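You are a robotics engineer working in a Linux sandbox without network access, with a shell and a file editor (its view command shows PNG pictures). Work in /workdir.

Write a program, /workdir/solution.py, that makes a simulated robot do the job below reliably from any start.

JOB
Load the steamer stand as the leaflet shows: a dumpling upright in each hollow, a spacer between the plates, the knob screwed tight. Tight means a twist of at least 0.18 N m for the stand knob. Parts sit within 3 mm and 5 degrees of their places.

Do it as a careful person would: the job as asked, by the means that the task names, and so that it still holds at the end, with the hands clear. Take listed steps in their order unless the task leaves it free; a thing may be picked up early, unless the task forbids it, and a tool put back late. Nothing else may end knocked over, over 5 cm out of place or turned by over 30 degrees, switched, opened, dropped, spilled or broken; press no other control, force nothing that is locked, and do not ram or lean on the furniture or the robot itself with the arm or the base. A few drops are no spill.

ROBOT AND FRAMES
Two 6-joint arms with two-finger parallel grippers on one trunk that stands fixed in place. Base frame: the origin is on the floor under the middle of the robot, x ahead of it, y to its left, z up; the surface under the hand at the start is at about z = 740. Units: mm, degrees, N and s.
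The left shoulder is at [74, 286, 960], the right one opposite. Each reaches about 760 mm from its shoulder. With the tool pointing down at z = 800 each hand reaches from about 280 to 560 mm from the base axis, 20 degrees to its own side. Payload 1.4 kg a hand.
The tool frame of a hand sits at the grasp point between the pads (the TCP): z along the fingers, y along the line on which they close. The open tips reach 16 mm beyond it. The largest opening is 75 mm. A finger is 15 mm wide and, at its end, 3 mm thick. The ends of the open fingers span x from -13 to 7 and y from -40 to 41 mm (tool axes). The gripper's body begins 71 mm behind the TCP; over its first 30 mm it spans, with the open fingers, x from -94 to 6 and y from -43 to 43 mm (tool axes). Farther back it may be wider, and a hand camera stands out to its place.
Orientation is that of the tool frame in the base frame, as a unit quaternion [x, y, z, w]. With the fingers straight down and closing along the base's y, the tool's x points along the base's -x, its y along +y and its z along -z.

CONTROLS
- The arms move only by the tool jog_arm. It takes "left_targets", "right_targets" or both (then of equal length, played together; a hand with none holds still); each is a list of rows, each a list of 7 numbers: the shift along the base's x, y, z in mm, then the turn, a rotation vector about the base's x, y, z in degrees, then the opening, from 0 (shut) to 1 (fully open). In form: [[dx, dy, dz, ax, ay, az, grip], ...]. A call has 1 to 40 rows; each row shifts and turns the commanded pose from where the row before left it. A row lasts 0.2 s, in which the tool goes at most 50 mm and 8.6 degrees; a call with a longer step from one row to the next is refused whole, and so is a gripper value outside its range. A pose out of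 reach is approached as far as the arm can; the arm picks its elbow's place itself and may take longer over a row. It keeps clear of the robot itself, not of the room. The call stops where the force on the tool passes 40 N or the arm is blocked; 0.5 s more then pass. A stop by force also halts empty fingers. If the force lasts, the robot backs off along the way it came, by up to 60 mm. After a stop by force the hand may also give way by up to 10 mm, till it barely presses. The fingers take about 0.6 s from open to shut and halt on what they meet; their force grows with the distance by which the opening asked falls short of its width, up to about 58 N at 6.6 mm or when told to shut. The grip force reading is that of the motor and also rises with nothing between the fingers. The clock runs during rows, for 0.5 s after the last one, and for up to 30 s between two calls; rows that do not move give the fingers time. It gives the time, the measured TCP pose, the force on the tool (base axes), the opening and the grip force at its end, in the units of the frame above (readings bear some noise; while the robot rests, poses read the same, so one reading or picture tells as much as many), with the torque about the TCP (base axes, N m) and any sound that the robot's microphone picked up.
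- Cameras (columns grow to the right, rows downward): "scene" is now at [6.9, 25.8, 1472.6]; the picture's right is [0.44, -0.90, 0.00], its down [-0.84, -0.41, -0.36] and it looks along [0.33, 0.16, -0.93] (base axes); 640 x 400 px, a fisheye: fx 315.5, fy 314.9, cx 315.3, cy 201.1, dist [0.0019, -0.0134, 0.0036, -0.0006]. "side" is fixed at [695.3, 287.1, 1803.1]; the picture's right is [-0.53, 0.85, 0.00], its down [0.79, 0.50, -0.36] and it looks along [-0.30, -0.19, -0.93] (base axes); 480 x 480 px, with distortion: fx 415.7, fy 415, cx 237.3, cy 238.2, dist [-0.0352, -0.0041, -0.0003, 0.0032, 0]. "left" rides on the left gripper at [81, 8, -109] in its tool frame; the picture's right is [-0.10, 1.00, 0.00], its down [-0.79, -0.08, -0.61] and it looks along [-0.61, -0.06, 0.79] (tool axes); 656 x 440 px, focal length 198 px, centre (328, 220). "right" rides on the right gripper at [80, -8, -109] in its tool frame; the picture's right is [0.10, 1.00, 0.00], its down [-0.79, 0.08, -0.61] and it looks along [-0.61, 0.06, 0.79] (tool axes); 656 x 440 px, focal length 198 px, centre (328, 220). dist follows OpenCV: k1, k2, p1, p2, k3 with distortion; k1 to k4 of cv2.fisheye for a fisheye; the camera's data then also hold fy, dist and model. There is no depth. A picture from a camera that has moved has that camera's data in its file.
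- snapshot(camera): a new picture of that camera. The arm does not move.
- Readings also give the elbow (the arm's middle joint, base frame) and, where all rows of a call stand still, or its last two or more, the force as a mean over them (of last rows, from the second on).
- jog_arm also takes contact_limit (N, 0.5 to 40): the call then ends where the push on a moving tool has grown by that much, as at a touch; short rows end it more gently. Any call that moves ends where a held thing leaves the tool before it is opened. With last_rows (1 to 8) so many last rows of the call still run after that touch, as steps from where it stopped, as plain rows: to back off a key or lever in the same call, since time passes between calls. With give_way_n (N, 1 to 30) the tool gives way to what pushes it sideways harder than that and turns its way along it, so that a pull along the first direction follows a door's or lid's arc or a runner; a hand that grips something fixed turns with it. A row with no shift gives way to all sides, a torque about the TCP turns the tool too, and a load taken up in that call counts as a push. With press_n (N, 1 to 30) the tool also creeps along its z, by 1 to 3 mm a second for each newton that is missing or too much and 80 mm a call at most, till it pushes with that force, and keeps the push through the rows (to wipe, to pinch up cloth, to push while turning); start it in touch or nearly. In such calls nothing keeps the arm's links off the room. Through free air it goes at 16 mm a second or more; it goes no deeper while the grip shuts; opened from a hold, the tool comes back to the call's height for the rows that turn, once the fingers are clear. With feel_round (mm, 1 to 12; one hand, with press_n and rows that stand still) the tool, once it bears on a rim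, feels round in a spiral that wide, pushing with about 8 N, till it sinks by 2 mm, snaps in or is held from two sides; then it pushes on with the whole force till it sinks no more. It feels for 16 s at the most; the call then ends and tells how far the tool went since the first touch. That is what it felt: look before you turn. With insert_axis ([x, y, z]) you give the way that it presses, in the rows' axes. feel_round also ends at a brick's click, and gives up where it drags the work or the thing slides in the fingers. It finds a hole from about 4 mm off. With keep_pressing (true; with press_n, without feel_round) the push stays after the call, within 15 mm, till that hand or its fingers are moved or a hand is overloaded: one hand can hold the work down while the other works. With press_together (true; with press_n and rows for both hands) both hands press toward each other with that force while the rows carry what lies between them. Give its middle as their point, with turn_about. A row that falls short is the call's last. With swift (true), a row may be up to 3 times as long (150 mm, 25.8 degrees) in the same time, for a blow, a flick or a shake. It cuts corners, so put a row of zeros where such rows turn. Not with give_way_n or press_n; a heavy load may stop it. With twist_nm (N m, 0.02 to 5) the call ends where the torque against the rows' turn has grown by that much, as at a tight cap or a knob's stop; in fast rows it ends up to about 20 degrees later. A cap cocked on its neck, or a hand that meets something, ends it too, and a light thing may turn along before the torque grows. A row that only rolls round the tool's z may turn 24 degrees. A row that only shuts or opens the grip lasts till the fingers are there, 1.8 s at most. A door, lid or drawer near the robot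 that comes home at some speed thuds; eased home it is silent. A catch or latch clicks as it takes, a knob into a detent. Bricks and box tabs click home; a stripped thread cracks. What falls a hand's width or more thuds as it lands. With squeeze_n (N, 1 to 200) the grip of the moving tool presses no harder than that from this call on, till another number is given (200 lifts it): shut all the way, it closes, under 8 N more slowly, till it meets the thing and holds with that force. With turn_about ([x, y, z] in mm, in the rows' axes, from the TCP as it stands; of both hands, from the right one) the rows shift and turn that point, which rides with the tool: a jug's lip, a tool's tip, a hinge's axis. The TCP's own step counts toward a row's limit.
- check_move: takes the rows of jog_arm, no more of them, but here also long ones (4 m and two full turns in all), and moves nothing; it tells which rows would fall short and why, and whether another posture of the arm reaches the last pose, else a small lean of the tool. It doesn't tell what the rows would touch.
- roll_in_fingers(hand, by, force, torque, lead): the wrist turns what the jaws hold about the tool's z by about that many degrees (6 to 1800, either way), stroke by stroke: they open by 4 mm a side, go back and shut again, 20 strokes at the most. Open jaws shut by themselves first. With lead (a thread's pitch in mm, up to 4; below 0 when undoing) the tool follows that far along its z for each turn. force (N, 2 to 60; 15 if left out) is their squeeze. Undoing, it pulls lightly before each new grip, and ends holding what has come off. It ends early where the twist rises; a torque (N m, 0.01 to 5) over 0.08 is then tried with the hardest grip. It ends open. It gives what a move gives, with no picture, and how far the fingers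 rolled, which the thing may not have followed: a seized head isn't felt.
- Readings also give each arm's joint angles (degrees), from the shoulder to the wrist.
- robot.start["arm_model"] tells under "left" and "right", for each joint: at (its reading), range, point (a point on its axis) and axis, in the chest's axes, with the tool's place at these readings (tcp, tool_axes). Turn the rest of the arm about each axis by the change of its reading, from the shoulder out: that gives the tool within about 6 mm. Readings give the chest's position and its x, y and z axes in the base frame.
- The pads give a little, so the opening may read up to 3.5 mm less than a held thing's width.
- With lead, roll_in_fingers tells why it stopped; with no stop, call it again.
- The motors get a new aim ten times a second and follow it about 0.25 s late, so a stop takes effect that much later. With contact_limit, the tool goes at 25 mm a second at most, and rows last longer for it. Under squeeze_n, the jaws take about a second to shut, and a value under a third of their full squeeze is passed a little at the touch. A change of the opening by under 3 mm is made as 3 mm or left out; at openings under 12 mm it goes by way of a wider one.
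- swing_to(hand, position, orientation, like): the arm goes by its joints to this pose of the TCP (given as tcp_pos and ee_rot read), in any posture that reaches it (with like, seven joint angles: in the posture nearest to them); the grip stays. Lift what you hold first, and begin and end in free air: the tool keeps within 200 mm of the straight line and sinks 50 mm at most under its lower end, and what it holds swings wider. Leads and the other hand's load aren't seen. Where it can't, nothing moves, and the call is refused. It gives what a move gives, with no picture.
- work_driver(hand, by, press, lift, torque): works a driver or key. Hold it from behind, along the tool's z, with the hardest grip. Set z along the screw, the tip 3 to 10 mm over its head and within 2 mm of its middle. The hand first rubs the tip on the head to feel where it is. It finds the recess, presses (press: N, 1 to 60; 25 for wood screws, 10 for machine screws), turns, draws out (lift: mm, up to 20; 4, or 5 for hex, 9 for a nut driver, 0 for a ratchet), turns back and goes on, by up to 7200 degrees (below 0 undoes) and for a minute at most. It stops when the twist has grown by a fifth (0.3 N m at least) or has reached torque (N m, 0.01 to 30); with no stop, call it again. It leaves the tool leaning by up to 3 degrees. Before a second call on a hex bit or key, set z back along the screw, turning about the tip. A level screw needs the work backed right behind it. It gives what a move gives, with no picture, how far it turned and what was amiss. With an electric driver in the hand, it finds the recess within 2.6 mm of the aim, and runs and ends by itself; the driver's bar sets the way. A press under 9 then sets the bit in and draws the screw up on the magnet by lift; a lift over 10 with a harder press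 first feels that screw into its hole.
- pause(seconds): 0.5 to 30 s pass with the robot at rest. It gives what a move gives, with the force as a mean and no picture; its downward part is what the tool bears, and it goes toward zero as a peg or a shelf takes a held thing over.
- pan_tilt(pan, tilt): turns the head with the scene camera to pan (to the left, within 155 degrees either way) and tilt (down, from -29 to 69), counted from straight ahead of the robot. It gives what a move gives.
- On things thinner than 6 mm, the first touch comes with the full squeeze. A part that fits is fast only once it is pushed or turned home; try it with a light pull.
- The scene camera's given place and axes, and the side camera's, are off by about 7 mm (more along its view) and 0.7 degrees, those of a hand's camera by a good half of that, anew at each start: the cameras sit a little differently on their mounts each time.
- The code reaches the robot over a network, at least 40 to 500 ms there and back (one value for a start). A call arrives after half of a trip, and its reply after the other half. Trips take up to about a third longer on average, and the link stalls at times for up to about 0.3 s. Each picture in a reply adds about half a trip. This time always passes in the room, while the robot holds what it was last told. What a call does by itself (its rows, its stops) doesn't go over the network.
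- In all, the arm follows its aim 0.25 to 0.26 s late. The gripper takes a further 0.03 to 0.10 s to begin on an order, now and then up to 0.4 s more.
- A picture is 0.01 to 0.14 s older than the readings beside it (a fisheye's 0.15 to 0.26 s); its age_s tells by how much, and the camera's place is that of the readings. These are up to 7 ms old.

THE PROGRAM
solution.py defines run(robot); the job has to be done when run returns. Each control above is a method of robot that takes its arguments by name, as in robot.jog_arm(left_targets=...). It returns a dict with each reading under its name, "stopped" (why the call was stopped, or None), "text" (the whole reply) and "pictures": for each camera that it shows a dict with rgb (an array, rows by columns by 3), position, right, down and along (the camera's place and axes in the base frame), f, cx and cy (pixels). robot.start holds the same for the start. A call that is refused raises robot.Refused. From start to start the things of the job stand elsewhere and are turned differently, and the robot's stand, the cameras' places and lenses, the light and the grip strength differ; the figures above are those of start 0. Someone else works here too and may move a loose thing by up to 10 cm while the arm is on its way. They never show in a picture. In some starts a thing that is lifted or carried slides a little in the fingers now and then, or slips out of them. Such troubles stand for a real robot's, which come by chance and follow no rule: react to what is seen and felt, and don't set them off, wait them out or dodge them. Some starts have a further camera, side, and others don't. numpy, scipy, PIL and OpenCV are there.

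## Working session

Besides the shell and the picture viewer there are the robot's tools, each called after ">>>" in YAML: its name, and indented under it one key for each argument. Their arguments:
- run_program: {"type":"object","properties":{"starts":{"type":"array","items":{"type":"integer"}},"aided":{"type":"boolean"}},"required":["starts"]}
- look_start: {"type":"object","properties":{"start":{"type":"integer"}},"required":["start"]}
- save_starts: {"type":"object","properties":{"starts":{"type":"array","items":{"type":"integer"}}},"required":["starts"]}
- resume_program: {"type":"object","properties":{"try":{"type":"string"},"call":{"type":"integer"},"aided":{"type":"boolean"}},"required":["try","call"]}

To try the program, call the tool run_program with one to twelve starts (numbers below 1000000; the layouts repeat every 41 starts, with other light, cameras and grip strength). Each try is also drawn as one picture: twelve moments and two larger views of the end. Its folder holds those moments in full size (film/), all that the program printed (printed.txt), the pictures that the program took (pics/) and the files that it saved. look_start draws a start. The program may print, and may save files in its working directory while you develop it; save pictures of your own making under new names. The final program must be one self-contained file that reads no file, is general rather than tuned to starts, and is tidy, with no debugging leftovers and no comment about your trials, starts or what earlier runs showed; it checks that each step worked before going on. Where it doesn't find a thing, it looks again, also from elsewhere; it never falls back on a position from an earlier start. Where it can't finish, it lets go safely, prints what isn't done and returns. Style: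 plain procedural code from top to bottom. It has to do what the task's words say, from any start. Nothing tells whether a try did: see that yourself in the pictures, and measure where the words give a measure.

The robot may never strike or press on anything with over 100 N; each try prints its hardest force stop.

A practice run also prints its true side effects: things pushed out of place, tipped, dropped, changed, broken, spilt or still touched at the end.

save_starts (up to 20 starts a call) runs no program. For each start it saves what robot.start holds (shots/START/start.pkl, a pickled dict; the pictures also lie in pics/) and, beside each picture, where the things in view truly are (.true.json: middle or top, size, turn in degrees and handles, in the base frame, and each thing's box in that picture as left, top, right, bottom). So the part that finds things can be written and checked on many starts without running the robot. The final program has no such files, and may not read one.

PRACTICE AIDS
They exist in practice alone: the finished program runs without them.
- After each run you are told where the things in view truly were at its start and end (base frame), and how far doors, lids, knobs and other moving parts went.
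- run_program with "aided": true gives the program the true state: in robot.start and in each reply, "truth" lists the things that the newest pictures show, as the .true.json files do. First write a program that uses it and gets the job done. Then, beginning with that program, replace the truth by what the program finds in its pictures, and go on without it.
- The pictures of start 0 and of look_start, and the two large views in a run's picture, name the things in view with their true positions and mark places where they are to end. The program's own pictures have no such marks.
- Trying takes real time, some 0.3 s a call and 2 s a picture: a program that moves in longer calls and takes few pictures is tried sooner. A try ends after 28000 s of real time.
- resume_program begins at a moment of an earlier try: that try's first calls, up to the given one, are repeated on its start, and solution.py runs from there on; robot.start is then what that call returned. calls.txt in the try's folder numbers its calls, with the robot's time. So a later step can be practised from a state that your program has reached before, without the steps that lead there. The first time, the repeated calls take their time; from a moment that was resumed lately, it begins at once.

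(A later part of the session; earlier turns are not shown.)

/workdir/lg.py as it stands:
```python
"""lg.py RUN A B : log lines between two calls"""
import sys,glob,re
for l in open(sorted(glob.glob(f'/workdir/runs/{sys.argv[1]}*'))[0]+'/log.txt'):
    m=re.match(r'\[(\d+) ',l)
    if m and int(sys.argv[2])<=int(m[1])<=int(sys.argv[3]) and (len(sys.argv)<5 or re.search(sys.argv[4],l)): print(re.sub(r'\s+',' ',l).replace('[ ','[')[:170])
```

>>> run_program:
  starts: [41,42,43,55,58,59,61,63,4,10,46,53]
  aided: true

```text
start 41: the program ran to its end; ended at 1265 s after 677 calls; force stops 0; side effects: none; picture: runs/042_start41/film.png
truly, at the start (base frame, mm): steamer stand middle [475.0, 20.0, 824.0], turned 41.0 degrees; steamer plate middle [346.0, 215.0, 754.0], turned -90.0 degrees; rice dumpling middle [315.0, -153.0, 764.0], turned -86.0 degrees; rice dumpling middle [319.0, -221.0, 764.0], turned -49.0 degrees; rice dumpling middle [324.0, -288.0, 764.0], turned -12.0 degrees; rice dumpling middle [328.0, -356.0, 764.0], turned 25.0 degrees; brass spacer middle [636.0, -52.0, 752.0], turned -112.0 degrees; steamer plate middle [382.0, 470.0, 754.0], turned -95.0 degrees; rice dumpling middle [382.0, -148.0, 764.0], turned -49.0 degrees; rice dumpling middle [387.0, -216.0, 764.0], turned -12.0 degrees; rice dumpling middle [392.0, -284.0, 764.0], turned 25.0 degrees; rice dumpling middle [396.0, -352.0, 764.0], turned 62.0 degrees; brass spacer middle [605.0, -131.0, 752.0], turned -62.0 degrees; steamer plate middle [518.0, 315.0, 754.0], turned -50.0 degrees; rice dumpling middle [450.0, -144.0, 764.0], turned -12.0 degrees; rice dumpling middle [455.0, -211.0, 764.0], turned 25.0 degrees
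truly, at the end (base frame, mm): steamer stand middle [310.0, 25.0, 824.0], turned 25.0 degrees; steamer plate middle [310.0, 25.0, 776.0], turned -47.0 degrees; rice dumpling middle [307.0, -24.0, 837.0], turned -97.0 degrees; rice dumpling middle [260.0, 28.0, 785.0], turned 41.0 degrees; rice dumpling middle [359.0, 22.0, 837.0], turned 27.0 degrees; rice dumpling middle [260.0, 28.0, 889.0], turned -16.0 degrees; brass spacer middle [311.0, 26.0, 854.0], turned -83.0 degrees; steamer plate middle [310.0, 25.0, 880.0], turned -138.0 degrees; rice dumpling middle [310.0, 74.0, 785.0], turned -80.0 degrees; rice dumpling middle [308.0, -25.0, 785.0], turned -63.0 degrees; rice dumpling middle [314.0, 75.0, 837.0], turned 88.0 degrees; rice dumpling middle [313.0, 75.0, 889.0], turned 51.0 degrees; brass spacer middle [310.0, 26.0, 802.0], turned -14.0 degrees; steamer plate middle [310.0, 25.0, 828.0], turned -138.0 degrees; rice dumpling middle [360.0, 24.0, 889.0], turned -24.0 degrees; rice dumpling middle [360.0, 25.0, 785.0], turned 64.0 degrees
[675 1257s] The steamer stand is loaded and its knob is tight.
real 1126 cpu 129

start 42: the program ran to its end; ended at 699 s after 309 calls; force stops 0; side effects: steam plate is still touched; picture: runs/042_start42/film.png
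truly, at the start (base frame, mm): steamer stand middle [531.0, 56.0, 824.0], turned -94.0 degrees; steamer plate middle [395.0, 244.0, 754.0], turned -78.0 degrees; rice dumpling middle [365.0, -96.0, 764.0], turned -89.0 degrees; rice dumpling middle [367.0, -164.0, 764.0], turned -52.0 degrees; rice dumpling middle [368.0, -232.0, 764.0], turned -15.0 degrees; rice dumpling middle [370.0, -300.0, 764.0], turned 22.0 degrees; brass spacer middle [714.0, 39.0, 752.0], turned 58.0 degrees; steamer plate middle [396.0, 465.0, 754.0], turned -70.0 degrees; rice dumpling middle [433.0, -94.0, 764.0], turned -52.0 degrees; rice dumpling middle [435.0, -162.0, 764.0], turned -15.0 degrees; rice dumpling middle [436.0, -230.0, 764.0], turned 22.0 degrees; rice dumpling middle [438.0, -298.0, 764.0], turned 59.0 degrees; brass spacer middle [685.0, -156.0, 752.0], turned -118.0 degrees; steamer plate middle [578.0, 367.0, 754.0], turned -44.0 degrees; rice dumpling middle [501.0, -92.0, 764.0], turned -15.0 degrees; rice dumpling middle [503.0, -160.0, 764.0], turned 22.0 degrees
truly, at the end (base frame, mm): steamer stand middle [352.0, 62.0, 824.0], turned -107.0 degrees; steamer plate middle [352.0, 61.0, 776.0], turned -37.0 degrees; rice dumpling middle [365.0, -96.0, 764.0], turned -89.0 degrees; rice dumpling middle [302.0, 56.0, 785.0], turned 59.0 degrees; rice dumpling middle [368.0, -232.0, 764.0], turned -15.0 degrees; rice dumpling middle [370.0, -300.0, 764.0], turned 22.0 degrees; brass spacer middle [546.0, 176.0, 752.0], turned 98.0 degrees; steamer plate middle [396.0, 465.0, 754.0], turned -70.0 degrees; rice dumpling middle [347.0, 111.0, 785.0], turned 29.0 degrees; rice dumpling middle [359.0, 11.0, 785.0], turned -65.0 degrees; rice dumpling middle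 [436.0, -230.0, 764.0], turned 22.0 degrees; rice dumpling middle [438.0, -298.0, 764.0], turned 59.0 degrees; brass spacer middle [353.0, 62.0, 802.0], turned -87.0 degrees; steamer plate middle [197.0, 525.0, 1040.0], turned 47.0 degrees; rice dumpling middle [501.0, -92.0, 764.0], turned -15.0 degrees; rice dumpling middle [402.0, 69.0, 785.0], turned 33.0 degrees
[281 644s] Trying again: the plate has shifted in the fingers.
[284 648s] Trying again: the plate has shifted in the fingers.
[287 655s] Trying again: the plate has shifted in the fingers.
[290 661s] Trying again: the plate has shifted in the fingers.
[293 667s] Trying again: the plate has shifted in the fingers.
[296 672s] Trying again: the plate has shifted in the fingers.
[299 678s] Trying again: the plate has shifted in the fingers.
[302 684s] Trying again: the plate has shifted in the fingers.
[305 689s] Giving up: the plate has shifted in the fingers. Not done: 2 x plate, 1 x spacer, 1 x knob, 8 x dumpling, tig
real 571 cpu 68

start 43: the program ran to its end; ended at 492 s after 206 calls; force stops 0; side effects: none; picture: runs/042_start43/film.png
truly, at the start (base frame, mm): steamer stand middle [545.0, 21.0, 824.0], turned 177.0 degrees; steamer plate middle [424.0, 198.0, 754.0], turned -96.0 degrees; rice dumpling middle [334.0, -177.0, 764.0], turned -91.0 degrees; rice dumpling middle [333.0, -245.0, 764.0], turned -54.0 degrees; rice dumpling middle [331.0, -313.0, 764.0], turned -17.0 degrees; rice dumpling middle [330.0, -381.0, 764.0], turned 20.0 degrees; brass spacer middle [683.0, -62.0, 752.0], turned -160.0 degrees; steamer plate middle [410.0, 416.0, 754.0], turned -67.0 degrees; rice dumpling middle [402.0, -179.0, 764.0], turned -54.0 degrees; rice dumpling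 middle [401.0, -247.0, 764.0], turned -17.0 degrees; rice dumpling middle [399.0, -315.0, 764.0], turned 20.0 degrees; rice dumpling middle [397.0, -382.0, 764.0], turned 57.0 degrees; brass spacer middle [711.0, -106.0, 752.0], turned -99.0 degrees; steamer plate middle [568.0, 315.0, 754.0], turned -50.0 degrees; rice dumpling middle [470.0, -180.0, 764.0], turned -17.0 degrees; rice dumpling middle [469.0, -248.0, 764.0], turned 20.0 degrees
truly, at the end (base frame, mm): steamer stand middle [598.0, -25.0, 824.0], turned 177.0 degrees; steamer plate middle [424.0, 198.0, 754.0], turned -96.0 degrees; rice dumpling middle [334.0, -177.0, 764.0], turned -91.0 degrees; rice dumpling middle [333.0, -245.0, 764.0], turned -54.0 degrees; rice dumpling middle [331.0, -313.0, 764.0], turned -17.0 degrees; rice dumpling middle [330.0, -381.0, 764.0], turned 20.0 degrees; brass spacer middle [683.0, -62.0, 752.0], turned -160.0 degrees; steamer plate middle [410.0, 416.0, 754.0], turned -67.0 degrees; rice dumpling middle [402.0, -179.0, 764.0], turned -54.0 degrees; rice dumpling middle [401.0, -247.0, 764.0], turned -17.0 degrees; rice dumpling middle [399.0, -315.0, 764.0], turned 20.0 degrees; rice dumpling middle [397.0, -382.0, 764.0], turned 57.0 degrees; brass spacer middle [711.0, -106.0, 752.0], turned -99.0 degrees; steamer plate middle [568.0, 315.0, 754.0], turned -50.0 degrees; rice dumpling middle [470.0, -180.0, 764.0], turned -17.0 degrees; rice dumpling middle [469.0, -248.0, 764.0], turned 20.0 degrees
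[47 124s] Trying again: the stand is not where it was.
[53 131s] Trying again: the stand is not where it was.
[63 154s] Trying again: the stand is not where it was.
[73 176s] Trying again: the stand is not where it was.
[116 278s] Trying again: the stand has not been found.
[159 381s] Trying again: the stand has not been found.
[202 483s] Trying again: neither arm can move the stand.
[203 485s] Trying again: neither arm can move the stand.
[204 486s] Giving up: neither arm can move the stand. Not done: 3 x plate, 2 x spacer, 1 x knob, 12 x dumpling, tighteni
real 430 cpu 73

start 55: the program ran to its end; ended at 578 s after 307 calls; force stops 0; side effects: steam plate is still touched; picture: runs/042_start55/film.png
truly, at the start (base frame, mm): steamer stand middle [606.0, 183.0, 824.0], turned -116.0 degrees; steamer plate middle [446.0, 365.0, 754.0], turned -90.0 degrees; rice dumpling middle [414.0, -33.0, 764.0], turned -96.0 degrees; rice dumpling middle [407.0, -101.0, 764.0], turned -59.0 degrees; rice dumpling middle [400.0, -169.0, 764.0], turned -22.0 degrees; rice dumpling middle [393.0, -236.0, 764.0], turned 15.0 degrees; brass spacer middle [575.0, 42.0, 752.0], turned -100.0 degrees; steamer plate middle [446.0, 565.0, 754.0], turned -70.0 degrees; rice dumpling middle [482.0, -41.0, 764.0], turned -59.0 degrees; rice dumpling middle [475.0, -108.0, 764.0], turned -22.0 degrees; rice dumpling middle [467.0, -176.0, 764.0], turned 15.0 degrees; rice dumpling middle [460.0, -244.0, 764.0], turned 52.0 degrees; brass spacer middle [697.0, 22.0, 752.0], turned -54.0 degrees; steamer plate middle [620.0, 462.0, 754.0], turned -52.0 degrees; rice dumpling middle [550.0, -48.0, 764.0], turned -22.0 degrees; rice dumpling middle [542.0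, -116.0, 764.0], turned 15.0 degrees
truly, at the end (base frame, mm): steamer stand middle [407.0, 175.0, 824.0], turned -124.0 degrees; steamer plate middle [407.0, 175.0, 776.0], turned -110.0 degrees; rice dumpling middle [453.0, 197.0, 785.0], turned -56.0 degrees; rice dumpling middle [365.0, 156.0, 786.0], turned -7.0 degrees; rice dumpling middle [400.0, -169.0, 764.0], turned -22.0 degrees; rice dumpling middle [393.0, -236.0, 764.0], turned 15.0 degrees; brass spacer middle [575.0, 42.0, 752.0], turned -100.0 degrees; steamer plate middle [446.0, 565.0, 754.0], turned -70.0 degrees; rice dumpling middle [387.0, 218.0, 785.0], turned -69.0 degrees; rice dumpling middle [429.0, 132.0, 785.0], turned 48.0 degrees; rice dumpling middle [467.0, -176.0, 764.0], turned 15.0 degrees; rice dumpling middle [460.0, -244.0, 764.0], turned 52.0 degrees; brass spacer middle [407.0, 175.0, 802.0], turned -28.0 degrees; steamer plate middle [190.0, 534.0, 1045.0], turned -9.0 degrees; rice dumpling middle [550.0, -48.0, 764.0], turned -22.0 degrees; rice dumpling middle [542.0, -116.0, 764.0], turned 15.0 degrees
[279 519s] Trying again: the plate has shifted in the fingers.
[282 523s] Trying again: the plate has shifted in the fingers.
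[285 530s] Trying again: the plate has shifted in the fingers.
[288 537s] Trying again: the plate has shifted in the fingers.
[291 544s] Trying again: the plate has shifted in the fingers.
[294 551s] Trying again: the plate has shifted in the fingers.
[297 557s] Trying again: the plate has shifted in the fingers.
[300 564s] Trying again: the plate has shifted in the fingers.
[303 570s] Giving up: the plate has shifted in the fingers. Not done: 2 x plate, 1 x spacer, 1 x knob, 8 x dumpling, tig
real 533 cpu 68

start 58: the program ran to its end; ended at 1325 s after 705 calls; force stops 0; side effects: none; picture: runs/042_start58/film.png
truly, at the start (base frame, mm): steamer stand middle [475.0, 164.0, 824.0], turned -132.0 degrees; steamer plate middle [291.0, 359.0, 754.0], turned -90.0 degrees; rice dumpling middle [265.0, -10.0, 764.0], turned -96.0 degrees; rice dumpling middle [258.0, -78.0, 764.0], turned -59.0 degrees; rice dumpling middle [250.0, -146.0, 764.0], turned -22.0 degrees; rice dumpling middle [243.0, -213.0, 764.0], turned 15.0 degrees; brass spacer middle [507.0, 36.0, 752.0], turned -76.0 degrees; steamer plate middle [304.0, 577.0, 754.0], turned -75.0 degrees; rice dumpling middle [332.0, -18.0, 764.0], turned -59.0 degrees; rice dumpling middle [325.0, -85.0, 764.0], turned -22.0 degrees; rice dumpling middle [318.0, -153.0, 764.0], turned 15.0 degrees; rice dumpling middle [311.0, -220.0, 764.0], turned 52.0 degrees; brass spacer middle [614.0, -37.0, 752.0], turned -88.0 degrees; steamer plate middle [497.0, 412.0, 754.0], turned -43.0 degrees; rice dumpling middle [400.0, -25.0, 764.0], turned -22.0 degrees; rice dumpling middle [393.0, -92.0, 764.0], turned 15.0 degrees
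truly, at the end (base frame, mm): steamer stand middle [329.0, 138.0, 824.0], turned -144.0 degrees; steamer plate middle [329.0, 138.0, 776.0], turned -33.0 degrees; rice dumpling middle [280.0, 127.0, 785.0], turned -167.0 degrees; rice dumpling middle [379.0, 148.0, 785.0], turned -50.0 degrees; rice dumpling middle [319.0, 185.0, 837.0], turned 106.0 degrees; rice dumpling middle [379.0, 146.0, 889.0], turned 62.0 degrees; steamer plate middle [330.0, 138.0, 880.0], turned -34.0 degrees; rice dumpling middle [319.0, 186.0, 785.0], turned 59.0 degrees; rice dumpling middle [341.0, 89.0, 785.0], turned -32.0 degrees; rice dumpling middle [379.0, 149.0, 837.0], turned 53.0 degrees; rice dumpling middle [279.0, 126.0, 889.0], turned 50.0 degrees; steamer plate middle [329.0, 138.0, 828.0], turned -123.0 degrees; rice dumpling middle [319.0, 188.0, 889.0], turned 68.0 degrees; rice dumpling middle [338.0, 90.0, 837.0], turned -16.0 degrees; rice dumpling middle [280.0, 125.0, 837.0], turned -150.0 degrees; rice dumpling middle [341.0, 88.0, 889.0], turned 107.0 degrees
[54 128s] Trying again: the left arm stopped short: stopped in row 6 (left hand): the held thing left the tool; the comm
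[420 749s] Trying again: the left arm stopped short: stopped in row 10 (left hand): the held thing left the tool; the co
[703 1318s] The steamer stand is loaded and its knob is tight.
real 1173 cpu 128

start 59: the program ran to its end; ended at 506 s after 277 calls; force stops 0; side effects: steam plate is still touched; picture: runs/042_start59/film.png
truly, at the start (base frame, mm): steamer stand middle [497.0, 171.0, 824.0], turned 48.0 degrees; steamer plate middle [399.0, 363.0, 754.0], turned -89.0 degrees; rice dumpling middle [352.0, 11.0, 764.0], turned -90.0 degrees; rice dumpling middle [351.0, -57.0, 764.0], turned -53.0 degrees; rice dumpling middle [351.0, -125.0, 764.0], turned -16.0 degrees; rice dumpling middle [351.0, -193.0, 764.0], turned 21.0 degrees; brass spacer middle [616.0, 102.0, 752.0], turned -100.0 degrees; steamer plate middle [419.0, 591.0, 754.0], turned -83.0 degrees; rice dumpling middle [420.0, 11.0, 764.0], turned -53.0 degrees; rice dumpling middle [419.0, -57.0, 764.0], turned -16.0 degrees; rice dumpling middle [419.0, -125.0, 764.0], turned 21.0 degrees; rice dumpling middle [419.0, -193.0, 764.0], turned 58.0 degrees; brass spacer middle [646.0, 48.0, 752.0], turned -121.0 degrees; steamer plate middle [568.0, 465.0, 754.0], turned -50.0 degrees; rice dumpling middle [488.0, 11.0, 764.0], turned -16.0 degrees; rice dumpling middle [487.0, -57.0, 764.0], turned 21.0 degrees
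truly, at the end (base frame, mm): steamer stand middle [368.0, 158.0, 824.0], turned 44.0 degrees; steamer plate middle [368.0, 158.0, 776.0], turned -114.0 degrees; rice dumpling middle [351.0, 205.0, 785.0], turned 11.0 degrees; rice dumpling middle [321.0, 139.0, 785.0], turned -124.0 degrees; rice dumpling middle [351.0, -125.0, 764.0], turned -16.0 degrees; rice dumpling middle [351.0, -193.0, 764.0], turned 21.0 degrees; brass spacer middle [367.0, 158.0, 802.0], turned -88.0 degrees; steamer plate middle [419.0, 591.0, 754.0], turned -83.0 degrees; rice dumpling middle [414.0, 176.0, 785.0], turned -14.0 degrees; rice dumpling middle [385.0, 111.0, 785.0], turned -86.0 degrees; rice dumpling middle [419.0, -125.0, 764.0], turned 21.0 degrees; rice dumpling middle [419.0, -193.0, 764.0], turned 58.0 degrees; brass spacer middle [646.0, 48.0, 752.0], turned -121.0 degrees; steamer plate middle [192.0, 537.0, 1044.0], turned -20.0 degrees; rice dumpling middle [488.0, 11.0, 764.0], turned -16.0 degrees; rice dumpling middle [487.0, -57.0, 764.0], turned 21.0 degrees
[249 460s] Trying again: the plate has shifted in the fingers.
[252 465s] Trying again: the plate has shifted in the fingers.
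[255 470s] Trying again: the plate has shifted in the fingers.
[258 475s] Trying again: the plate has shifted in the fingers.
[261 480s] Trying again: the plate has shifted in the fingers.
[264 484s] Trying again: the plate has shifted in the fingers.
[267 489s] Trying again: the plate has shifted in the fingers.
[270 494s] Trying again: the plate has shifted in the fingers.
[273 499s] Giving up: the plate has shifted in the fingers. Not done: 2 x plate, 1 x spacer, 1 x knob, 8 x dumpling, tig
real 484 cpu 67

start 61: the program ran to its end; ended at 1584 s after 693 calls; force stops 0; side effects: none; picture: runs/042_start61/film.png
truly, at the start (base frame, mm): steamer stand middle [420.0, 32.0, 824.0], turned -87.0 degrees; steamer plate middle [337.0, 239.0, 754.0], turned -93.0 degrees; rice dumpling middle [309.0, -128.0, 764.0], turned -92.0 degrees; rice dumpling middle [307.0, -196.0, 764.0], turned -55.0 degrees; rice dumpling middle [304.0, -264.0, 764.0], turned -18.0 degrees; rice dumpling middle [301.0, -332.0, 764.0], turned 19.0 degrees; brass spacer middle [525.0, 0.0, 752.0], turned 82.0 degrees; steamer plate middle [407.0, 525.0, 754.0], turned -32.0 degrees; rice dumpling middle [377.0, -131.0, 764.0], turned -55.0 degrees; rice dumpling middle [374.0, -199.0, 764.0], turned -18.0 degrees; rice dumpling middle [371.0, -267.0, 764.0], turned 19.0 degrees; rice dumpling middle [369.0, -335.0, 764.0], turned 56.0 degrees; brass spacer middle [581.0, -48.0, 752.0], turned -56.0 degrees; steamer plate middle [518.0, 365.0, 754.0], turned -50.0 degrees; rice dumpling middle [445.0, -134.0, 764.0], turned -18.0 degrees; rice dumpling middle [442.0, -202.0, 764.0], turned 19.0 degrees
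truly, at the end (base frame, mm): steamer stand middle [317.0, 41.0, 824.0], turned -99.0 degrees; steamer plate middle [317.0, 41.0, 776.0], turned -45.0 degrees; rice dumpling middle [317.0, -10.0, 837.0], turned -113.0 degrees; rice dumpling middle [269.0, 40.0, 785.0], turned 46.0 degrees; rice dumpling middle [367.0, 41.0, 837.0], turned 1.0 degrees; rice dumpling middle [318.0, 91.0, 889.0], turned 27.0 degrees; brass spacer middle [317.0, 41.0, 802.0], turned 62.0 degrees; steamer plate middle [317.0, 41.0, 880.0], turned -136.0 degrees; rice dumpling middle [319.0, 92.0, 785.0], turned 15.0 degrees; rice dumpling middle [318.0, -9.0, 785.0], turned -78.0 degrees; rice dumpling middle [319.0, 89.0, 837.0], turned 68.0 degrees; rice dumpling middle [317.0, -11.0, 889.0], turned 45.0 degrees; brass spacer middle [318.0, 41.0, 854.0], turned -35.0 degrees; steamer plate middle [317.0, 41.0, 828.0], turned -135.0 degrees; rice dumpling middle [365.0, 39.0, 889.0], turned -30.0 degrees; rice dumpling middle [367.0, 39.0, 785.0], turned 49.0 degrees
[690 1570s] The steamer stand is loaded and its knob is tight.
real 1315 cpu 142

start 63: the program ran to its end; ended at 959 s after 431 calls; force stops 0; side effects: steam dumpling broken; steam dumpling is still touched; picture: runs/042_start63/film.png
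truly, at the start (base frame, mm): steamer stand middle [434.0, 151.0, 824.0], turned -24.0 degrees; steamer plate middle [360.0, 350.0, 754.0], turned -84.0 degrees; rice dumpling middle [309.0, 3.0, 764.0], turned -88.0 degrees; rice dumpling middle [311.0, -65.0, 764.0], turned -51.0 degrees; rice dumpling middle [313.0, -133.0, 764.0], turned -14.0 degrees; rice dumpling middle [315.0, -201.0, 764.0], turned 23.0 degrees; brass spacer middle [633.0, 116.0, 752.0], turned -76.0 degrees; steamer plate middle [350.0, 610.0, 754.0], turned -67.0 degrees; rice dumpling middle [377.0, 5.0, 764.0], turned -51.0 degrees; rice dumpling middle [379.0, -63.0, 764.0], turned -14.0 degrees; rice dumpling middle [381.0, -131.0, 764.0], turned 23.0 degrees; rice dumpling middle [383.0, -199.0, 764.0], turned 60.0 degrees; brass spacer middle [539.0, 7.0, 752.0], turned -150.0 degrees; steamer plate middle [518.0, 465.0, 754.0], turned -50.0 degrees; rice dumpling middle [445.0, 7.0, 764.0], turned -14.0 degrees; rice dumpling middle [447.0, -61.0, 764.0], turned 23.0 degrees
truly, at the end (base frame, mm): steamer stand middle [331.0, 154.0, 824.0], turned -33.0 degrees; steamer plate middle [331.0, 154.0, 776.0], turned 119.0 degrees; rice dumpling middle [385.0, 139.0, 783.0], turned -134.0 degrees; rice dumpling middle [184.0, 539.0, 1059.0], turned 5.0 degrees; rice dumpling middle [313.0, -133.0, 764.0], turned -14.0 degrees; rice dumpling middle [315.0, -201.0, 764.0], turned 23.0 degrees; brass spacer middle [633.0, 116.0, 752.0], turned -76.0 degrees; steamer plate middle [350.0, 610.0, 754.0], turned -67.0 degrees; rice dumpling middle [319.0, 107.0, 784.0], turned -54.0 degrees; rice dumpling middle [379.0, -63.0, 764.0], turned -14.0 degrees; rice dumpling middle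 [381.0, -131.0, 764.0], turned 23.0 degrees; rice dumpling middle [383.0, -199.0, 764.0], turned 60.0 degrees; brass spacer middle [539.0, 7.0, 752.0], turned -150.0 degrees; steamer plate middle [518.0, 465.0, 754.0], turned -50.0 degrees; rice dumpling middle [445.0, 7.0, 764.0], turned -14.0 degrees; rice dumpling middle [447.0, -61.0, 764.0], turned 23.0 degrees
[140 272s] Trying again: the dumpling is not where it was.
[200 406s] Trying again: the dumpling is not where it was.
[362 804s] Trying again: the left hand keeps missing its aim.
[410 922s] Trying again: the dumpling cannot be put in its place as it is held.
[413 930s] Trying again: the left arm has come to the end of its reach.
[415 932s] Trying again: the dumpling cannot be put in its place as it is held.
[419 936s] Trying again: the left arm has come to the end of its reach.
[421 939s] Trying again: the dumpling cannot be put in its place as it is held.
[425 944s] Giving up: the left arm has come to the end of its reach. Not done: 2 x plate, 2 x spacer, 1 x knob, 11 x dum
real 773 cpu 152

start 4: the program ran to its end; ended at 1505 s after 711 calls; force stops 0; side effects: none; picture: runs/042_start4/film.png
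truly, at the start (base frame, mm): steamer stand middle [373.0, 244.0, 824.0], turned -176.0 degrees; steamer plate middle [246.0, 415.0, 754.0], turned -90.0 degrees; rice dumpling middle [220.0, 64.0, 764.0], turned -96.0 degrees; rice dumpling middle [213.0, -4.0, 764.0], turned -59.0 degrees; rice dumpling middle [206.0, -71.0, 764.0], turned -22.0 degrees; rice dumpling middle [199.0, -139.0, 764.0], turned 15.0 degrees; brass spacer middle [539.0, 184.0, 752.0], turned -103.0 degrees; steamer plate middle [246.0, 615.0, 754.0], turned -70.0 degrees; rice dumpling middle [287.0, 57.0, 764.0], turned -59.0 degrees; rice dumpling middle [280.0, -11.0, 764.0], turned -22.0 degrees; rice dumpling middle [274.0, -78.0, 764.0], turned 15.0 degrees; rice dumpling middle [267.0, -146.0, 764.0], turned 52.0 degrees; brass spacer middle [475.0, 103.0, 752.0], turned 140.0 degrees; steamer plate middle [418.0, 515.0, 754.0], turned -50.0 degrees; rice dumpling middle [355.0, 50.0, 764.0], turned -22.0 degrees; rice dumpling middle [348.0, -17.0, 764.0], turned 15.0 degrees
truly, at the end (base frame, mm): steamer stand middle [375.0, 245.0, 824.0], turned -176.0 degrees; steamer plate middle [374.0, 245.0, 776.0], turned -11.0 degrees; rice dumpling middle [349.0, 288.0, 889.0], turned -107.0 degrees; rice dumpling middle [333.0, 217.0, 837.0], turned -85.0 degrees; rice dumpling middle [418.0, 272.0, 889.0], turned 76.0 degrees; rice dumpling middle [403.0, 203.0, 889.0], turned -110.0 degrees; brass spacer middle [375.0, 245.0, 854.0], turned 56.0 degrees; steamer plate middle [375.0, 245.0, 880.0], turned -102.0 degrees; rice dumpling middle [346.0, 286.0, 785.0], turned 80.0 degrees; rice dumpling middle [403.0, 204.0, 785.0], turned 28.0 degrees; rice dumpling middle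 [416.0, 273.0, 837.0], turned 63.0 degrees; rice dumpling middle [403.0, 204.0, 837.0], turned 111.0 degrees; steamer plate middle [375.0, 245.0, 828.0], turned -102.0 degrees; rice dumpling middle [347.0, 284.0, 837.0], turned -156.0 degrees; rice dumpling middle [334.0, 217.0, 785.0], turned -65.0 degrees; rice dumpling middle [417.0, 272.0, 785.0], turned 51.0 degrees
[219 473s] Trying again: the plate has shifted in the fingers.
[222 478s] Trying again: the plate has shifted in the fingers.
[225 485s] Trying again: the plate has shifted in the fingers.
[289 621s] Trying again: the dumpling is not where it was.
[351 747s] Trying again: the left arm stopped short: stopped in row 7 (left hand): the held thing left the tool; the com
[709 1497s] The steamer stand is loaded and its knob is tight.
real 1336 cpu 136

start 10: the program ran to its end; ended at 1507 s after 700 calls; force stops 0; side effects: none; picture: runs/042_start10/film.png
truly, at the start (base frame, mm): steamer stand middle [456.0, 175.0, 824.0], turned -109.0 degrees; steamer plate middle [296.0, 365.0, 754.0], turned -90.0 degrees; rice dumpling middle [230.0, 17.0, 764.0], turned -91.0 degrees; rice dumpling middle [229.0, -51.0, 764.0], turned -54.0 degrees; rice dumpling middle [228.0, -119.0, 764.0], turned -17.0 degrees; rice dumpling middle [227.0, -187.0, 764.0], turned 20.0 degrees; brass spacer middle [465.0, 1.0, 752.0], turned -50.0 degrees; steamer plate middle [365.0, 614.0, 754.0], turned -69.0 degrees; rice dumpling middle [298.0, 16.0, 764.0], turned -54.0 degrees; rice dumpling middle [297.0, -52.0, 764.0], turned -17.0 degrees; rice dumpling middle [296.0, -120.0, 764.0], turned 20.0 degrees; rice dumpling middle [295.0, -188.0, 764.0], turned 57.0 degrees; brass spacer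 middle [612.0, -39.0, 752.0], turned -69.0 degrees; steamer plate middle [468.0, 465.0, 754.0], turned -50.0 degrees; rice dumpling middle [366.0, 15.0, 764.0], turned -17.0 degrees; rice dumpling middle [365.0, -53.0, 764.0], turned 20.0 degrees
truly, at the end (base frame, mm): steamer stand middle [381.0, 174.0, 824.0], turned -112.0 degrees; steamer plate middle [381.0, 173.0, 776.0], turned -21.0 degrees; rice dumpling middle [337.0, 154.0, 837.0], turned -146.0 degrees; rice dumpling middle [402.0, 128.0, 837.0], turned -25.0 degrees; rice dumpling middle [363.0, 220.0, 889.0], turned -9.0 degrees; rice dumpling middle [402.0, 126.0, 889.0], turned -141.0 degrees; brass spacer middle [381.0, 173.0, 802.0], turned -42.0 degrees; steamer plate middle [382.0, 173.0, 880.0], turned -113.0 degrees; rice dumpling middle [362.0, 219.0, 785.0], turned 65.0 degrees; rice dumpling middle [336.0, 153.0, 785.0], turned -58.0 degrees; rice dumpling middle [428.0, 193.0, 837.0], turned 70.0 degrees; rice dumpling middle [430.0, 192.0, 889.0], turned 105.0 degrees; brass spacer middle [381.0, 174.0, 854.0], turned -50.0 degrees; steamer plate middle [382.0, 173.0, 828.0], turned -112.0 degrees; rice dumpling middle [425.0, 192.0, 785.0], turned 102.0 degrees; rice dumpling middle [403.0, 128.0, 785.0], turned 0.0 degrees
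[166 368s] Trying again: the left arm stopped short: stopped in row 7 (left hand): the held thing left the tool; the com
[697 1494s] The steamer stand is loaded and its knob is tight.
real 1336 cpu 125

start 46: the program ran to its end; ended at 523 s after 256 calls; force stops 0; side effects: steam plate is still touched; picture: runs/042_start46/film.png
truly, at the start (base frame, mm): steamer stand middle [493.0, 194.0, 824.0], turned -150.0 degrees; steamer plate middle [348.0, 396.0, 754.0], turned -93.0 degrees; rice dumpling middle [310.0, 48.0, 764.0], turned -92.0 degrees; rice dumpling middle [308.0, -20.0, 764.0], turned -55.0 degrees; rice dumpling middle [307.0, -88.0, 764.0], turned -18.0 degrees; rice dumpling middle [305.0, -156.0, 764.0], turned 19.0 degrees; brass spacer middle [629.0, 80.0, 752.0], turned 24.0 degrees; steamer plate middle [355.0, 610.0, 754.0], turned -67.0 degrees; rice dumpling middle [378.0, 46.0, 764.0], turned -55.0 degrees; rice dumpling middle [376.0, -22.0, 764.0], turned -18.0 degrees; rice dumpling middle [375.0, -90.0, 764.0], turned 19.0 degrees; rice dumpling middle [373.0, -158.0, 764.0], turned 56.0 degrees; brass spacer middle [556.0, 50.0, 752.0], turned 97.0 degrees; steamer plate middle [518.0, 515.0, 754.0], turned -50.0 degrees; rice dumpling middle [446.0, 44.0, 764.0], turned -18.0 degrees; rice dumpling middle [444.0, -24.0, 764.0], turned 19.0 degrees
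truly, at the end (base frame, mm): steamer stand middle [398.0, 192.0, 824.0], turned -156.0 degrees; steamer plate middle [398.0, 191.0, 776.0], turned 162.0 degrees; rice dumpling middle [354.0, 167.0, 785.0], turned -162.0 degrees; rice dumpling middle [376.0, 235.0, 785.0], turned 45.0 degrees; rice dumpling middle [307.0, -88.0, 764.0], turned -18.0 degrees; rice dumpling middle [305.0, -156.0, 764.0], turned 19.0 degrees; brass spacer middle [629.0, 80.0, 752.0], turned 24.0 degrees; steamer plate middle [355.0, 610.0, 754.0], turned -67.0 degrees; rice dumpling middle [422.0, 147.0, 785.0], turned -5.0 degrees; rice dumpling middle [443.0, 213.0, 785.0], turned 13.0 degrees; rice dumpling middle [375.0, -90.0, 764.0], turned 19.0 degrees; rice dumpling middle [373.0, -158.0, 764.0], turned 56.0 degrees; brass spacer middle [398.0, 191.0, 802.0], turned 102.0 degrees; steamer plate middle [196.0, 538.0, 1044.0], turned -10.0 degrees; rice dumpling middle [446.0, 44.0, 764.0], turned -18.0 degrees; rice dumpling middle [444.0, -24.0, 764.0], turned 19.0 degrees
[228 471s] Trying again: the plate has shifted in the fingers.
[231 477s] Trying again: the plate has shifted in the fingers.
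[234 482s] Trying again: the plate has shifted in the fingers.
[237 488s] Trying again: the plate has shifted in the fingers.
[240 493s] Trying again: the plate has shifted in the fingers.
[243 498s] Trying again: the plate has shifted in the fingers.
[246 504s] Trying again: the plate has shifted in the fingers.
[249 509s] Trying again: the plate has shifted in the fingers.
[252 514s] Giving up: the plate has shifted in the fingers. Not done: 2 x plate, 1 x spacer, 1 x knob, 8 x dumpling, tig
real 522 cpu 68

start 53: the program ran to its end; ended at 1526 s after 693 calls; force stops 0; side effects: none; picture: runs/042_start53/film.png
truly, at the start (base frame, mm): steamer stand middle [487.0, 166.0, 824.0], turned -63.0 degrees; steamer plate middle [346.0, 365.0, 754.0], turned -90.0 degrees; rice dumpling middle [321.0, -25.0, 764.0], turned -95.0 degrees; rice dumpling middle [316.0, -93.0, 764.0], turned -58.0 degrees; rice dumpling middle [310.0, -161.0, 764.0], turned -21.0 degrees; rice dumpling middle [305.0, -229.0, 764.0], turned 16.0 degrees; brass spacer middle [634.0, 39.0, 752.0], turned -92.0 degrees; steamer plate middle [399.0, 607.0, 754.0], turned -65.0 degrees; rice dumpling middle [389.0, -31.0, 764.0], turned -58.0 degrees; rice dumpling middle [384.0, -98.0, 764.0], turned -21.0 degrees; rice dumpling middle [378.0, -166.0, 764.0], turned 16.0 degrees; rice dumpling middle [373.0, -234.0, 764.0], turned 53.0 degrees; brass spacer middle [563.0, -22.0, 752.0], turned -85.0 degrees; steamer plate middle [558.0, 405.0, 754.0], turned -52.0 degrees; rice dumpling middle [457.0, -36.0, 764.0], turned -21.0 degrees; rice dumpling middle [451.0, -104.0, 764.0], turned 16.0 degrees
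truly, at the end (base frame, mm): steamer stand middle [327.0, 130.0, 824.0], turned -78.0 degrees; steamer plate middle [328.0, 130.0, 776.0], turned -34.0 degrees; rice dumpling middle [379.0, 140.0, 785.0], turned -55.0 degrees; rice dumpling middle [279.0, 118.0, 785.0], turned -159.0 degrees; rice dumpling middle [279.0, 121.0, 837.0], turned 117.0 degrees; rice dumpling middle [279.0, 122.0, 889.0], turned 24.0 degrees; brass spacer middle [327.0, 130.0, 854.0], turned -96.0 degrees; steamer plate middle [327.0, 129.0, 880.0], turned -125.0 degrees; rice dumpling middle [318.0, 180.0, 785.0], turned 51.0 degrees; rice dumpling middle [339.0, 80.0, 785.0], turned 14.0 degrees; rice dumpling middle [334.0, 81.0, 837.0], turned -45.0 degrees; rice dumpling middle [320.0, 178.0, 889.0], turned 61.0 degrees; brass spacer middle [328.0, 130.0, 802.0], turned -57.0 degrees; steamer plate middle [327.0, 130.0, 828.0], turned -125.0 degrees; rice dumpling middle [376.0, 140.0, 837.0], turned 86.0 degrees; rice dumpling middle [317.0, 180.0, 837.0], turned -16.0 degrees
[138 328s] Trying again: the dumpling is not where it was.
[691 1518s] The steamer stand is loaded and its knob is tight.
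real 1285 cpu 126
```

```bash
cd /workdir && for s in 42:262:285 55:262:283 59:232:253 46:210:232 4:200:240; do IFS=: read a b c <<< "$s"; echo "== $a"; python3 lg.py 042_start$a $b $c 'plate|holes|PRINT' | cut -c1-170; done 2>&1 | head -70
```

```text
== 42
[263 610s] spot plate True (array([574.68, 366.92, 740. ]), array([0.15, -0.09, 0. ]), 0) 1.00 1.00 23.00 doubt 1.46 T [3.3 0.1 0. ] tilt 0 
[269 620s] holes 17 
[269 620s] in hand plate True [1.02 0.37] [-0.14 -0.15 -0.02] 23.0 38.1 T [2.8 0.3 0. ] tilt 0 
[271 623s] holes 18 
[271 623s] in hand plate True [0.04 0. ] [0.07 0.03 0.01] 23.0 37.3 T [3.3 0.2 0.7] tilt 1 
[273 628s] holes 17 
[273 628s] in hand plate True [-0.03 0. ] [0. -0.04 -0.02] 23.0 37.9 T [1.4 -0.2 0.3] tilt 1 
[275 632s] holes 17 
[275 632s] in hand plate True [0.01 -0.01] [0.01 0.03 -0.03] 23.0 37.7 T [1.4 -0.7 0.7] tilt 0 
[281 644s] holes 3 
[281 644s] in hand plate False [-6.4 -7.71] [1.24 4.07 12.61] 22.7 37.1 T [1. 0.1 1. ] tilt 8 
[281 644s] PRINT Trying again: the plate has shifted in the fingers. 
[284 648s] holes 4 
[284 648s] in hand plate False [-3.85 4.2 ] [-2.51 -2.42 15.31] 22.7 37.0 T [0.8 0.3 1.4] tilt 8 
[284 648s] PRINT Trying again: the plate has shifted in the fingers. 
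== 55
[265 493s] holes 16 
[265 493s] in hand plate True [0.1 -0.07] [0. 0.05 0.09] 22.8 31.8 T [0.4 -0. -0. ] tilt 0 
[267 496s] holes 16 
[267 496s] in hand plate True [0.16 0. ] [0. -0.01 0.01] 22.8 32.4 T [0.7 -0.3 -0.1] tilt 0 
[269 502s] holes 16 
[269 502s] in hand plate True [-0.06 0.07] [0.06 -0.03 0.12] 22.8 32.3 T [-0.4 -0.3 0.4] tilt 0 
[271 504s] holes 17 
[271 504s] in hand plate True [0.01 -0.05] [0.01 0.03 -0.06] 22.8 32.5 T [-0.4 0.1 0.1] tilt 1 
[279 519s] holes 3 
[279 519s] in hand plate False [0.39 1.62] [0.3 -0.63 -6.79] 21.8 31.7 T [-0.9 0. -0.1] tilt 7 
[279 519s] PRINT Trying again: the plate has shifted in the fingers. 
[282 523s] holes 4 
[282 523s] in hand plate False [-2.39 0.77] [3.75 2.45 4.55] 21.8 32.4 T [-1.7 0.2 -0.1] tilt 7 
[282 523s] PRINT Trying again: the plate has shifted in the fingers. 
== 59
[237 440s] holes 18 
[237 440s] in hand plate True [0.01 -0.14] [0.08 0.02 0.09] 23.2 35.9 T [2.3 -1.7 0. ] tilt 0 
[239 442s] holes 18 
[239 442s] in hand plate True [0.09 0.02] [0. -0. 0.02] 23.2 35.6 T [2. -2.4 0.1] tilt 0 
[241 446s] holes 18 
[241 446s] in hand plate True [-0.08 0. ] [0.01 -0. 0.03] 23.2 35.9 T [1.5 -2.5 0.8] tilt 0 
[243 450s] holes 19 
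[243 450s] in hand plate True [0.03 -0. ] [0. 0.01 -0.01] 23.2 35.7 T [3. -2.5 0.8] tilt 0 
[249 460s] holes 4 
[249 460s] in hand plate False [-7.77 -4.08] [2.44 3.9 -9.92] 22.8 34.0 T [1.2 -1.6 0.4] tilt 10 
[249 460s] PRINT Trying again: the plate has shifted in the fingers. 
[252 465s] holes 2 
[252 465s] in hand plate False [-0.05 -0.05] [-0.64 3.19 -17.94] 22.8 34.4 T [0. -2. 1.] tilt 12 
[252 465s] PRINT Trying again: the plate has shifted in the fingers. 
== 46
[210 440s] spot plate True (array([517.89, 513.93, 740. ]), array([-0.05, 0.02, 0. ]), 0) 0.71 0.96 24.00 doubt 0.18 T [0.1 1.1 0. ] tilt 0 
[216 449s] holes 19 
[216 449s] in hand plate True [0.16 0.59] [0.02 0.04 0.13] 22.7 35.9 T [-0.4 2.1 0. ] tilt 0 
[218 452s] holes 18 
[218 452s] in hand plate True [0.04 0.01] [-0. 0.01 0.02] 22.7 35.9 T [-0.5 1.5 -0.2] tilt 0 
[220 456s] holes 19 
[220 456s] in hand plate True [0.01 -0.01] [0.01 -0.06 0.03] 22.7 35.7 T [-0.7 0.7 0.8] tilt 0 
[222 460s] holes 19 
[222 460s] in hand plate True [-0.03 0.04] [0.02 -0.01 0.05] 22.7 36.3 T [0.4 0.5 0.9] tilt 1 
[228 471s] holes 5 
[228 471s] in hand plate False [-5.02 3.31] [1.99 3.07 6.92] 21.8 31.5 T [-0.4 0.6 0.5] tilt 7 
[228 471s] PRINT Trying again: the plate has shifted in the fingers. 
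[231 477s] holes 5 
[231 477s] in hand plate False [-0.91 3.44] [0.59 3.61 17.11] 21.8 31.9 T [-1.6 0.2 0.4] tilt 8 
[231 477s] PRINT Trying again: the plate has shifted in the fingers. 
== 4
[205 445s] holes 18 
[205 445s] in hand plate True [-0.04 0.08] [0.04 0.02 0.14] 22.8 35.9 T [2.1 0.3 0. ] tilt 0 
[207 448s] holes 18 
[207 448s] in hand plate True [0.01 0.02] [0.01 -0.02 0.02] 22.8 36.1 T [2.6 -0. 0.6] tilt 0 
[209 453s] holes 18 
[209 453s] in hand plate True [-0.07 0.02] [0.04 -0.02 0.09] 22.8 36.1 T [1.1 0.8 1.2] tilt 0 
[211 458s] holes 18 
```

```bash
cd /workdir && for s in 42:273:282 55:269:280 59:241:250 46:220:229 4:209:245; do IFS=: read a b c <<< "$s"; echo "== $a"; python3 lg.py 042_start$a $b $c | grep -v holes | cut -c1-150; done 2>&1 | head -80;  python3 lg.py 042_start42 250 262 'FETCH'; python3 lg.py 042_start55 250 262 'FETCH';python3 lg.py 042_start59 220 262 'FETCH'; python3 lg.py 042_start46 200 262 'FETCH'
```

```text
== 42
[273 628s] in hand plate True [-0.03 0. ] [0. -0.04 -0.02] 23.0 37.9 T [1.4 -0.2 0.3] tilt 1 
[273 628s] stack [0.44 -0.13 -0.46] 0.0 15 doubt 0.99 T [1.4 -0.5 0.5] tilt 0 
[275 632s] in hand plate True [0.01 -0.01] [0.01 0.03 -0.03] 23.0 37.7 T [1.4 -0.7 0.7] tilt 0 
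[277 637s] down [-1.77 -0.08 -1.14] [0.2 -0.6 -0.7] 
[279 641s] down [0.14 1.03 -0.71] [1.1 -0.7 -0.8] 
[281 644s] in hand plate False [-6.4 -7.71] [1.24 4.07 12.61] 22.7 37.1 T [1. 0.1 1. ] tilt 8 
[281 644s] PRINT Trying again: the plate has shifted in the fingers. 
[281 644s] == stack 7 
== 55
[269 502s] in hand plate True [-0.06 0.07] [0.06 -0.03 0.12] 22.8 32.3 T [-0.4 -0.3 0.4] tilt 0 
[269 502s] stack [0.46 -0.49 -0.23] 0.1 20 doubt 0.90 T [-0.6 -0.1 0.2] tilt 0 
[271 504s] in hand plate True [0.01 -0.05] [0.01 0.03 -0.06] 22.8 32.5 T [-0.4 0.1 0.1] tilt 1 
[273 509s] down [-1.78 -0.11 -1.87] [1. -0.3 -1.6] 
[275 512s] down [-0.63 1.41 -0.91] [1.3 -0.1 -1. ] 
[277 516s] down [0.14 0.27 0.19] [1.1 -1. -0.4] 
[279 519s] in hand plate False [0.39 1.62] [0.3 -0.63 -6.79] 21.8 31.7 T [-0.9 0. -0.1] tilt 7 
[279 519s] PRINT Trying again: the plate has shifted in the fingers. 
[279 519s] == stack 7 
== 59
[241 446s] in hand plate True [-0.08 0. ] [0.01 -0. 0.03] 23.2 35.9 T [1.5 -2.5 0.8] tilt 0 
[241 446s] stack [0.31 -0.38 -0.38] 0.0 24 doubt 0.43 T [2.7 -2.7 0.4] tilt 0 
[243 450s] in hand plate True [0.03 -0. ] [0. 0.01 -0.01] 23.2 35.7 T [3. -2.5 0.8] tilt 0 
[245 454s] down [-2.6 0.86 -2.75] [0.5 -1.8 -0.5] 
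[247 458s] down [-0.86 0.8 -1.55] [1.6 -0.3 -0.9] 
[249 460s] in hand plate False [-7.77 -4.08] [2.44 3.9 -9.92] 22.8 34.0 T [1.2 -1.6 0.4] tilt 10 
[249 460s] PRINT Trying again: the plate has shifted in the fingers. 
[249 460s] == stack 7 
== 46
[220 456s] in hand plate True [0.01 -0.01] [0.01 -0.06 0.03] 22.7 35.7 T [-0.7 0.7 0.8] tilt 0 
[220 456s] stack [0.29 -0.4 -0.39] -0.1 20 doubt 0.29 T [0.3 0.3 0.4] tilt 0 
[222 460s] in hand plate True [-0.03 0.04] [0.02 -0.01 0.05] 22.7 36.3 T [0.4 0.5 0.9] tilt 1 
[224 464s] down [-1.34 1.39 -2.83] [2.4 -0.8 -1.3] 
[226 468s] down [-1.14 0.4 0.04] [1.4 -0.9 -0.7] 
[228 471s] in hand plate False [-5.02 3.31] [1.99 3.07 6.92] 21.8 31.5 T [-0.4 0.6 0.5] tilt 7 
[228 471s] PRINT Trying again: the plate has shifted in the fingers. 
[228 471s] == stack 7 
== 4
[209 453s] in hand plate True [-0.07 0.02] [0.04 -0.02 0.09] 22.8 36.1 T [1.1 0.8 1.2] tilt 0 
[209 453s] stack [0.8 -0.07 -0.59] 0.0 23 doubt 0.42 T [-0.1 -0.3 0.6] tilt 0 
[211 458s] in hand plate True [0.03 -0.04] [-0.01 0. -0.05] 22.8 36.0 T [1.7 -0.3 0.8] tilt 0 
[213 462s] down [-2.15 1.56 -1.69] [1.2 0. -0.9] 
[215 466s] down [-1.07 -0.66 -0.51] [1.1 -0.7 -0.2] 
[217 470s] down [0.2 0.9 -0.2] [1.7 -0.5 -0.3] 
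[219 473s] in hand plate False [-7.22 -5.52] [-3.4 -3.86 8.47] 21.9 30.2 T [0.1 -0. 0.7] tilt 10 
[219 473s] PRINT Trying again: the plate has shifted in the fingers. 
[219 473s] == stack 7 
[222 478s] in hand plate False [-1.93 -6.34] [0.52 -2.31 -2.7 ] 21.9 30.6 T [-0.5 1.4 0.5] tilt 10 
[222 478s] PRINT Trying again: the plate has shifted in the fingers. 
[222 478s] == stack 7 
[225 485s] in hand plate False [-0.74 0.31] [-0.79 3.93 11.61] 21.6 30.4 T [1.4 -0.2 -5.4] tilt 8 
[225 485s] PRINT Trying again: the plate has shifted in the fingers. 
[225 485s] == stack 7 
[228 491s] in hand plate True [-5.33 0.26] [-0.52 8.27 11.53] 21.6 29.6 T [-0. 1. -4.9] tilt 8 
[228 491s] stack [-0.1 -0.07 -0.57] -0.0 23 doubt 0.41 T [0. -0.3 0.6] tilt 0 
[230 495s] in hand plate True [-0.01 -0.03] [-0.04 0.03 -0.12] 21.6 30.5 T [0.9 -0.2 0.9] tilt 0 
[232 500s] down [-1. 1.33 -0.76] [0.9 0.2 -0.9] 
[234 504s] down [0.04 0.38 -1.06] [1.7 -0.5 -0.3] 
[236 506s] in hand plate True [-0.06 -0.13] [0.05 0.07 -0.03] 21.6 30.5 T [1.2 0.4 0.8] tilt 0 
[236 506s] entered 10.8 [0. 0. 0.] [0.63 0.23 0.15 -0.05 0.08 0.2 ] [-0.2 0. -0.2] 
[238 513s] touch [0.08 -0.38 -0.67 -0.01 -0.14 -0.18] [0.3 -0.6 -0.8] 
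[242 519s] stack [1.39 -0.65 -1.48] 0.4 18 doubt 2.28 T [0.7 0.4 1.5] tilt 0 
[242 519s] == stack 8 
[242 519s] FETCH dumpling [274.21 -77.34 744. ] left tilt -0 pick -60 cost 7.9 
[255 593s] FETCH plate [574.09 366.44 740. ] left tilt 42 pick 7 cost 10.8 
[259 603s] FETCH plate [574.53 367. 740. ] left tilt 42 pick -37 cost 11.3 
[251 472s] FETCH plate [619.25 460.61 740. ] left tilt 42 pick 9 cost 10.8 
[255 481s] FETCH plate [619.24 461.65 740. ] left tilt 42 pick 28 cost 11.1 
[223 417s] FETCH plate [564.7 465.56 740. ] left tilt 42 pick 4 cost 10.9 
[227 427s] FETCH plate [565.64 466.67 740. ] left tilt 42 pick 34 cost 11.1 
[202 426s] FETCH plate [516.93 511.72 740. ] left tilt 42 pick 18 cost 10.9 
[206 435s] FETCH plate [517.94 513.91 740. ] left tilt 42 pick 28 cost 11.1 
```

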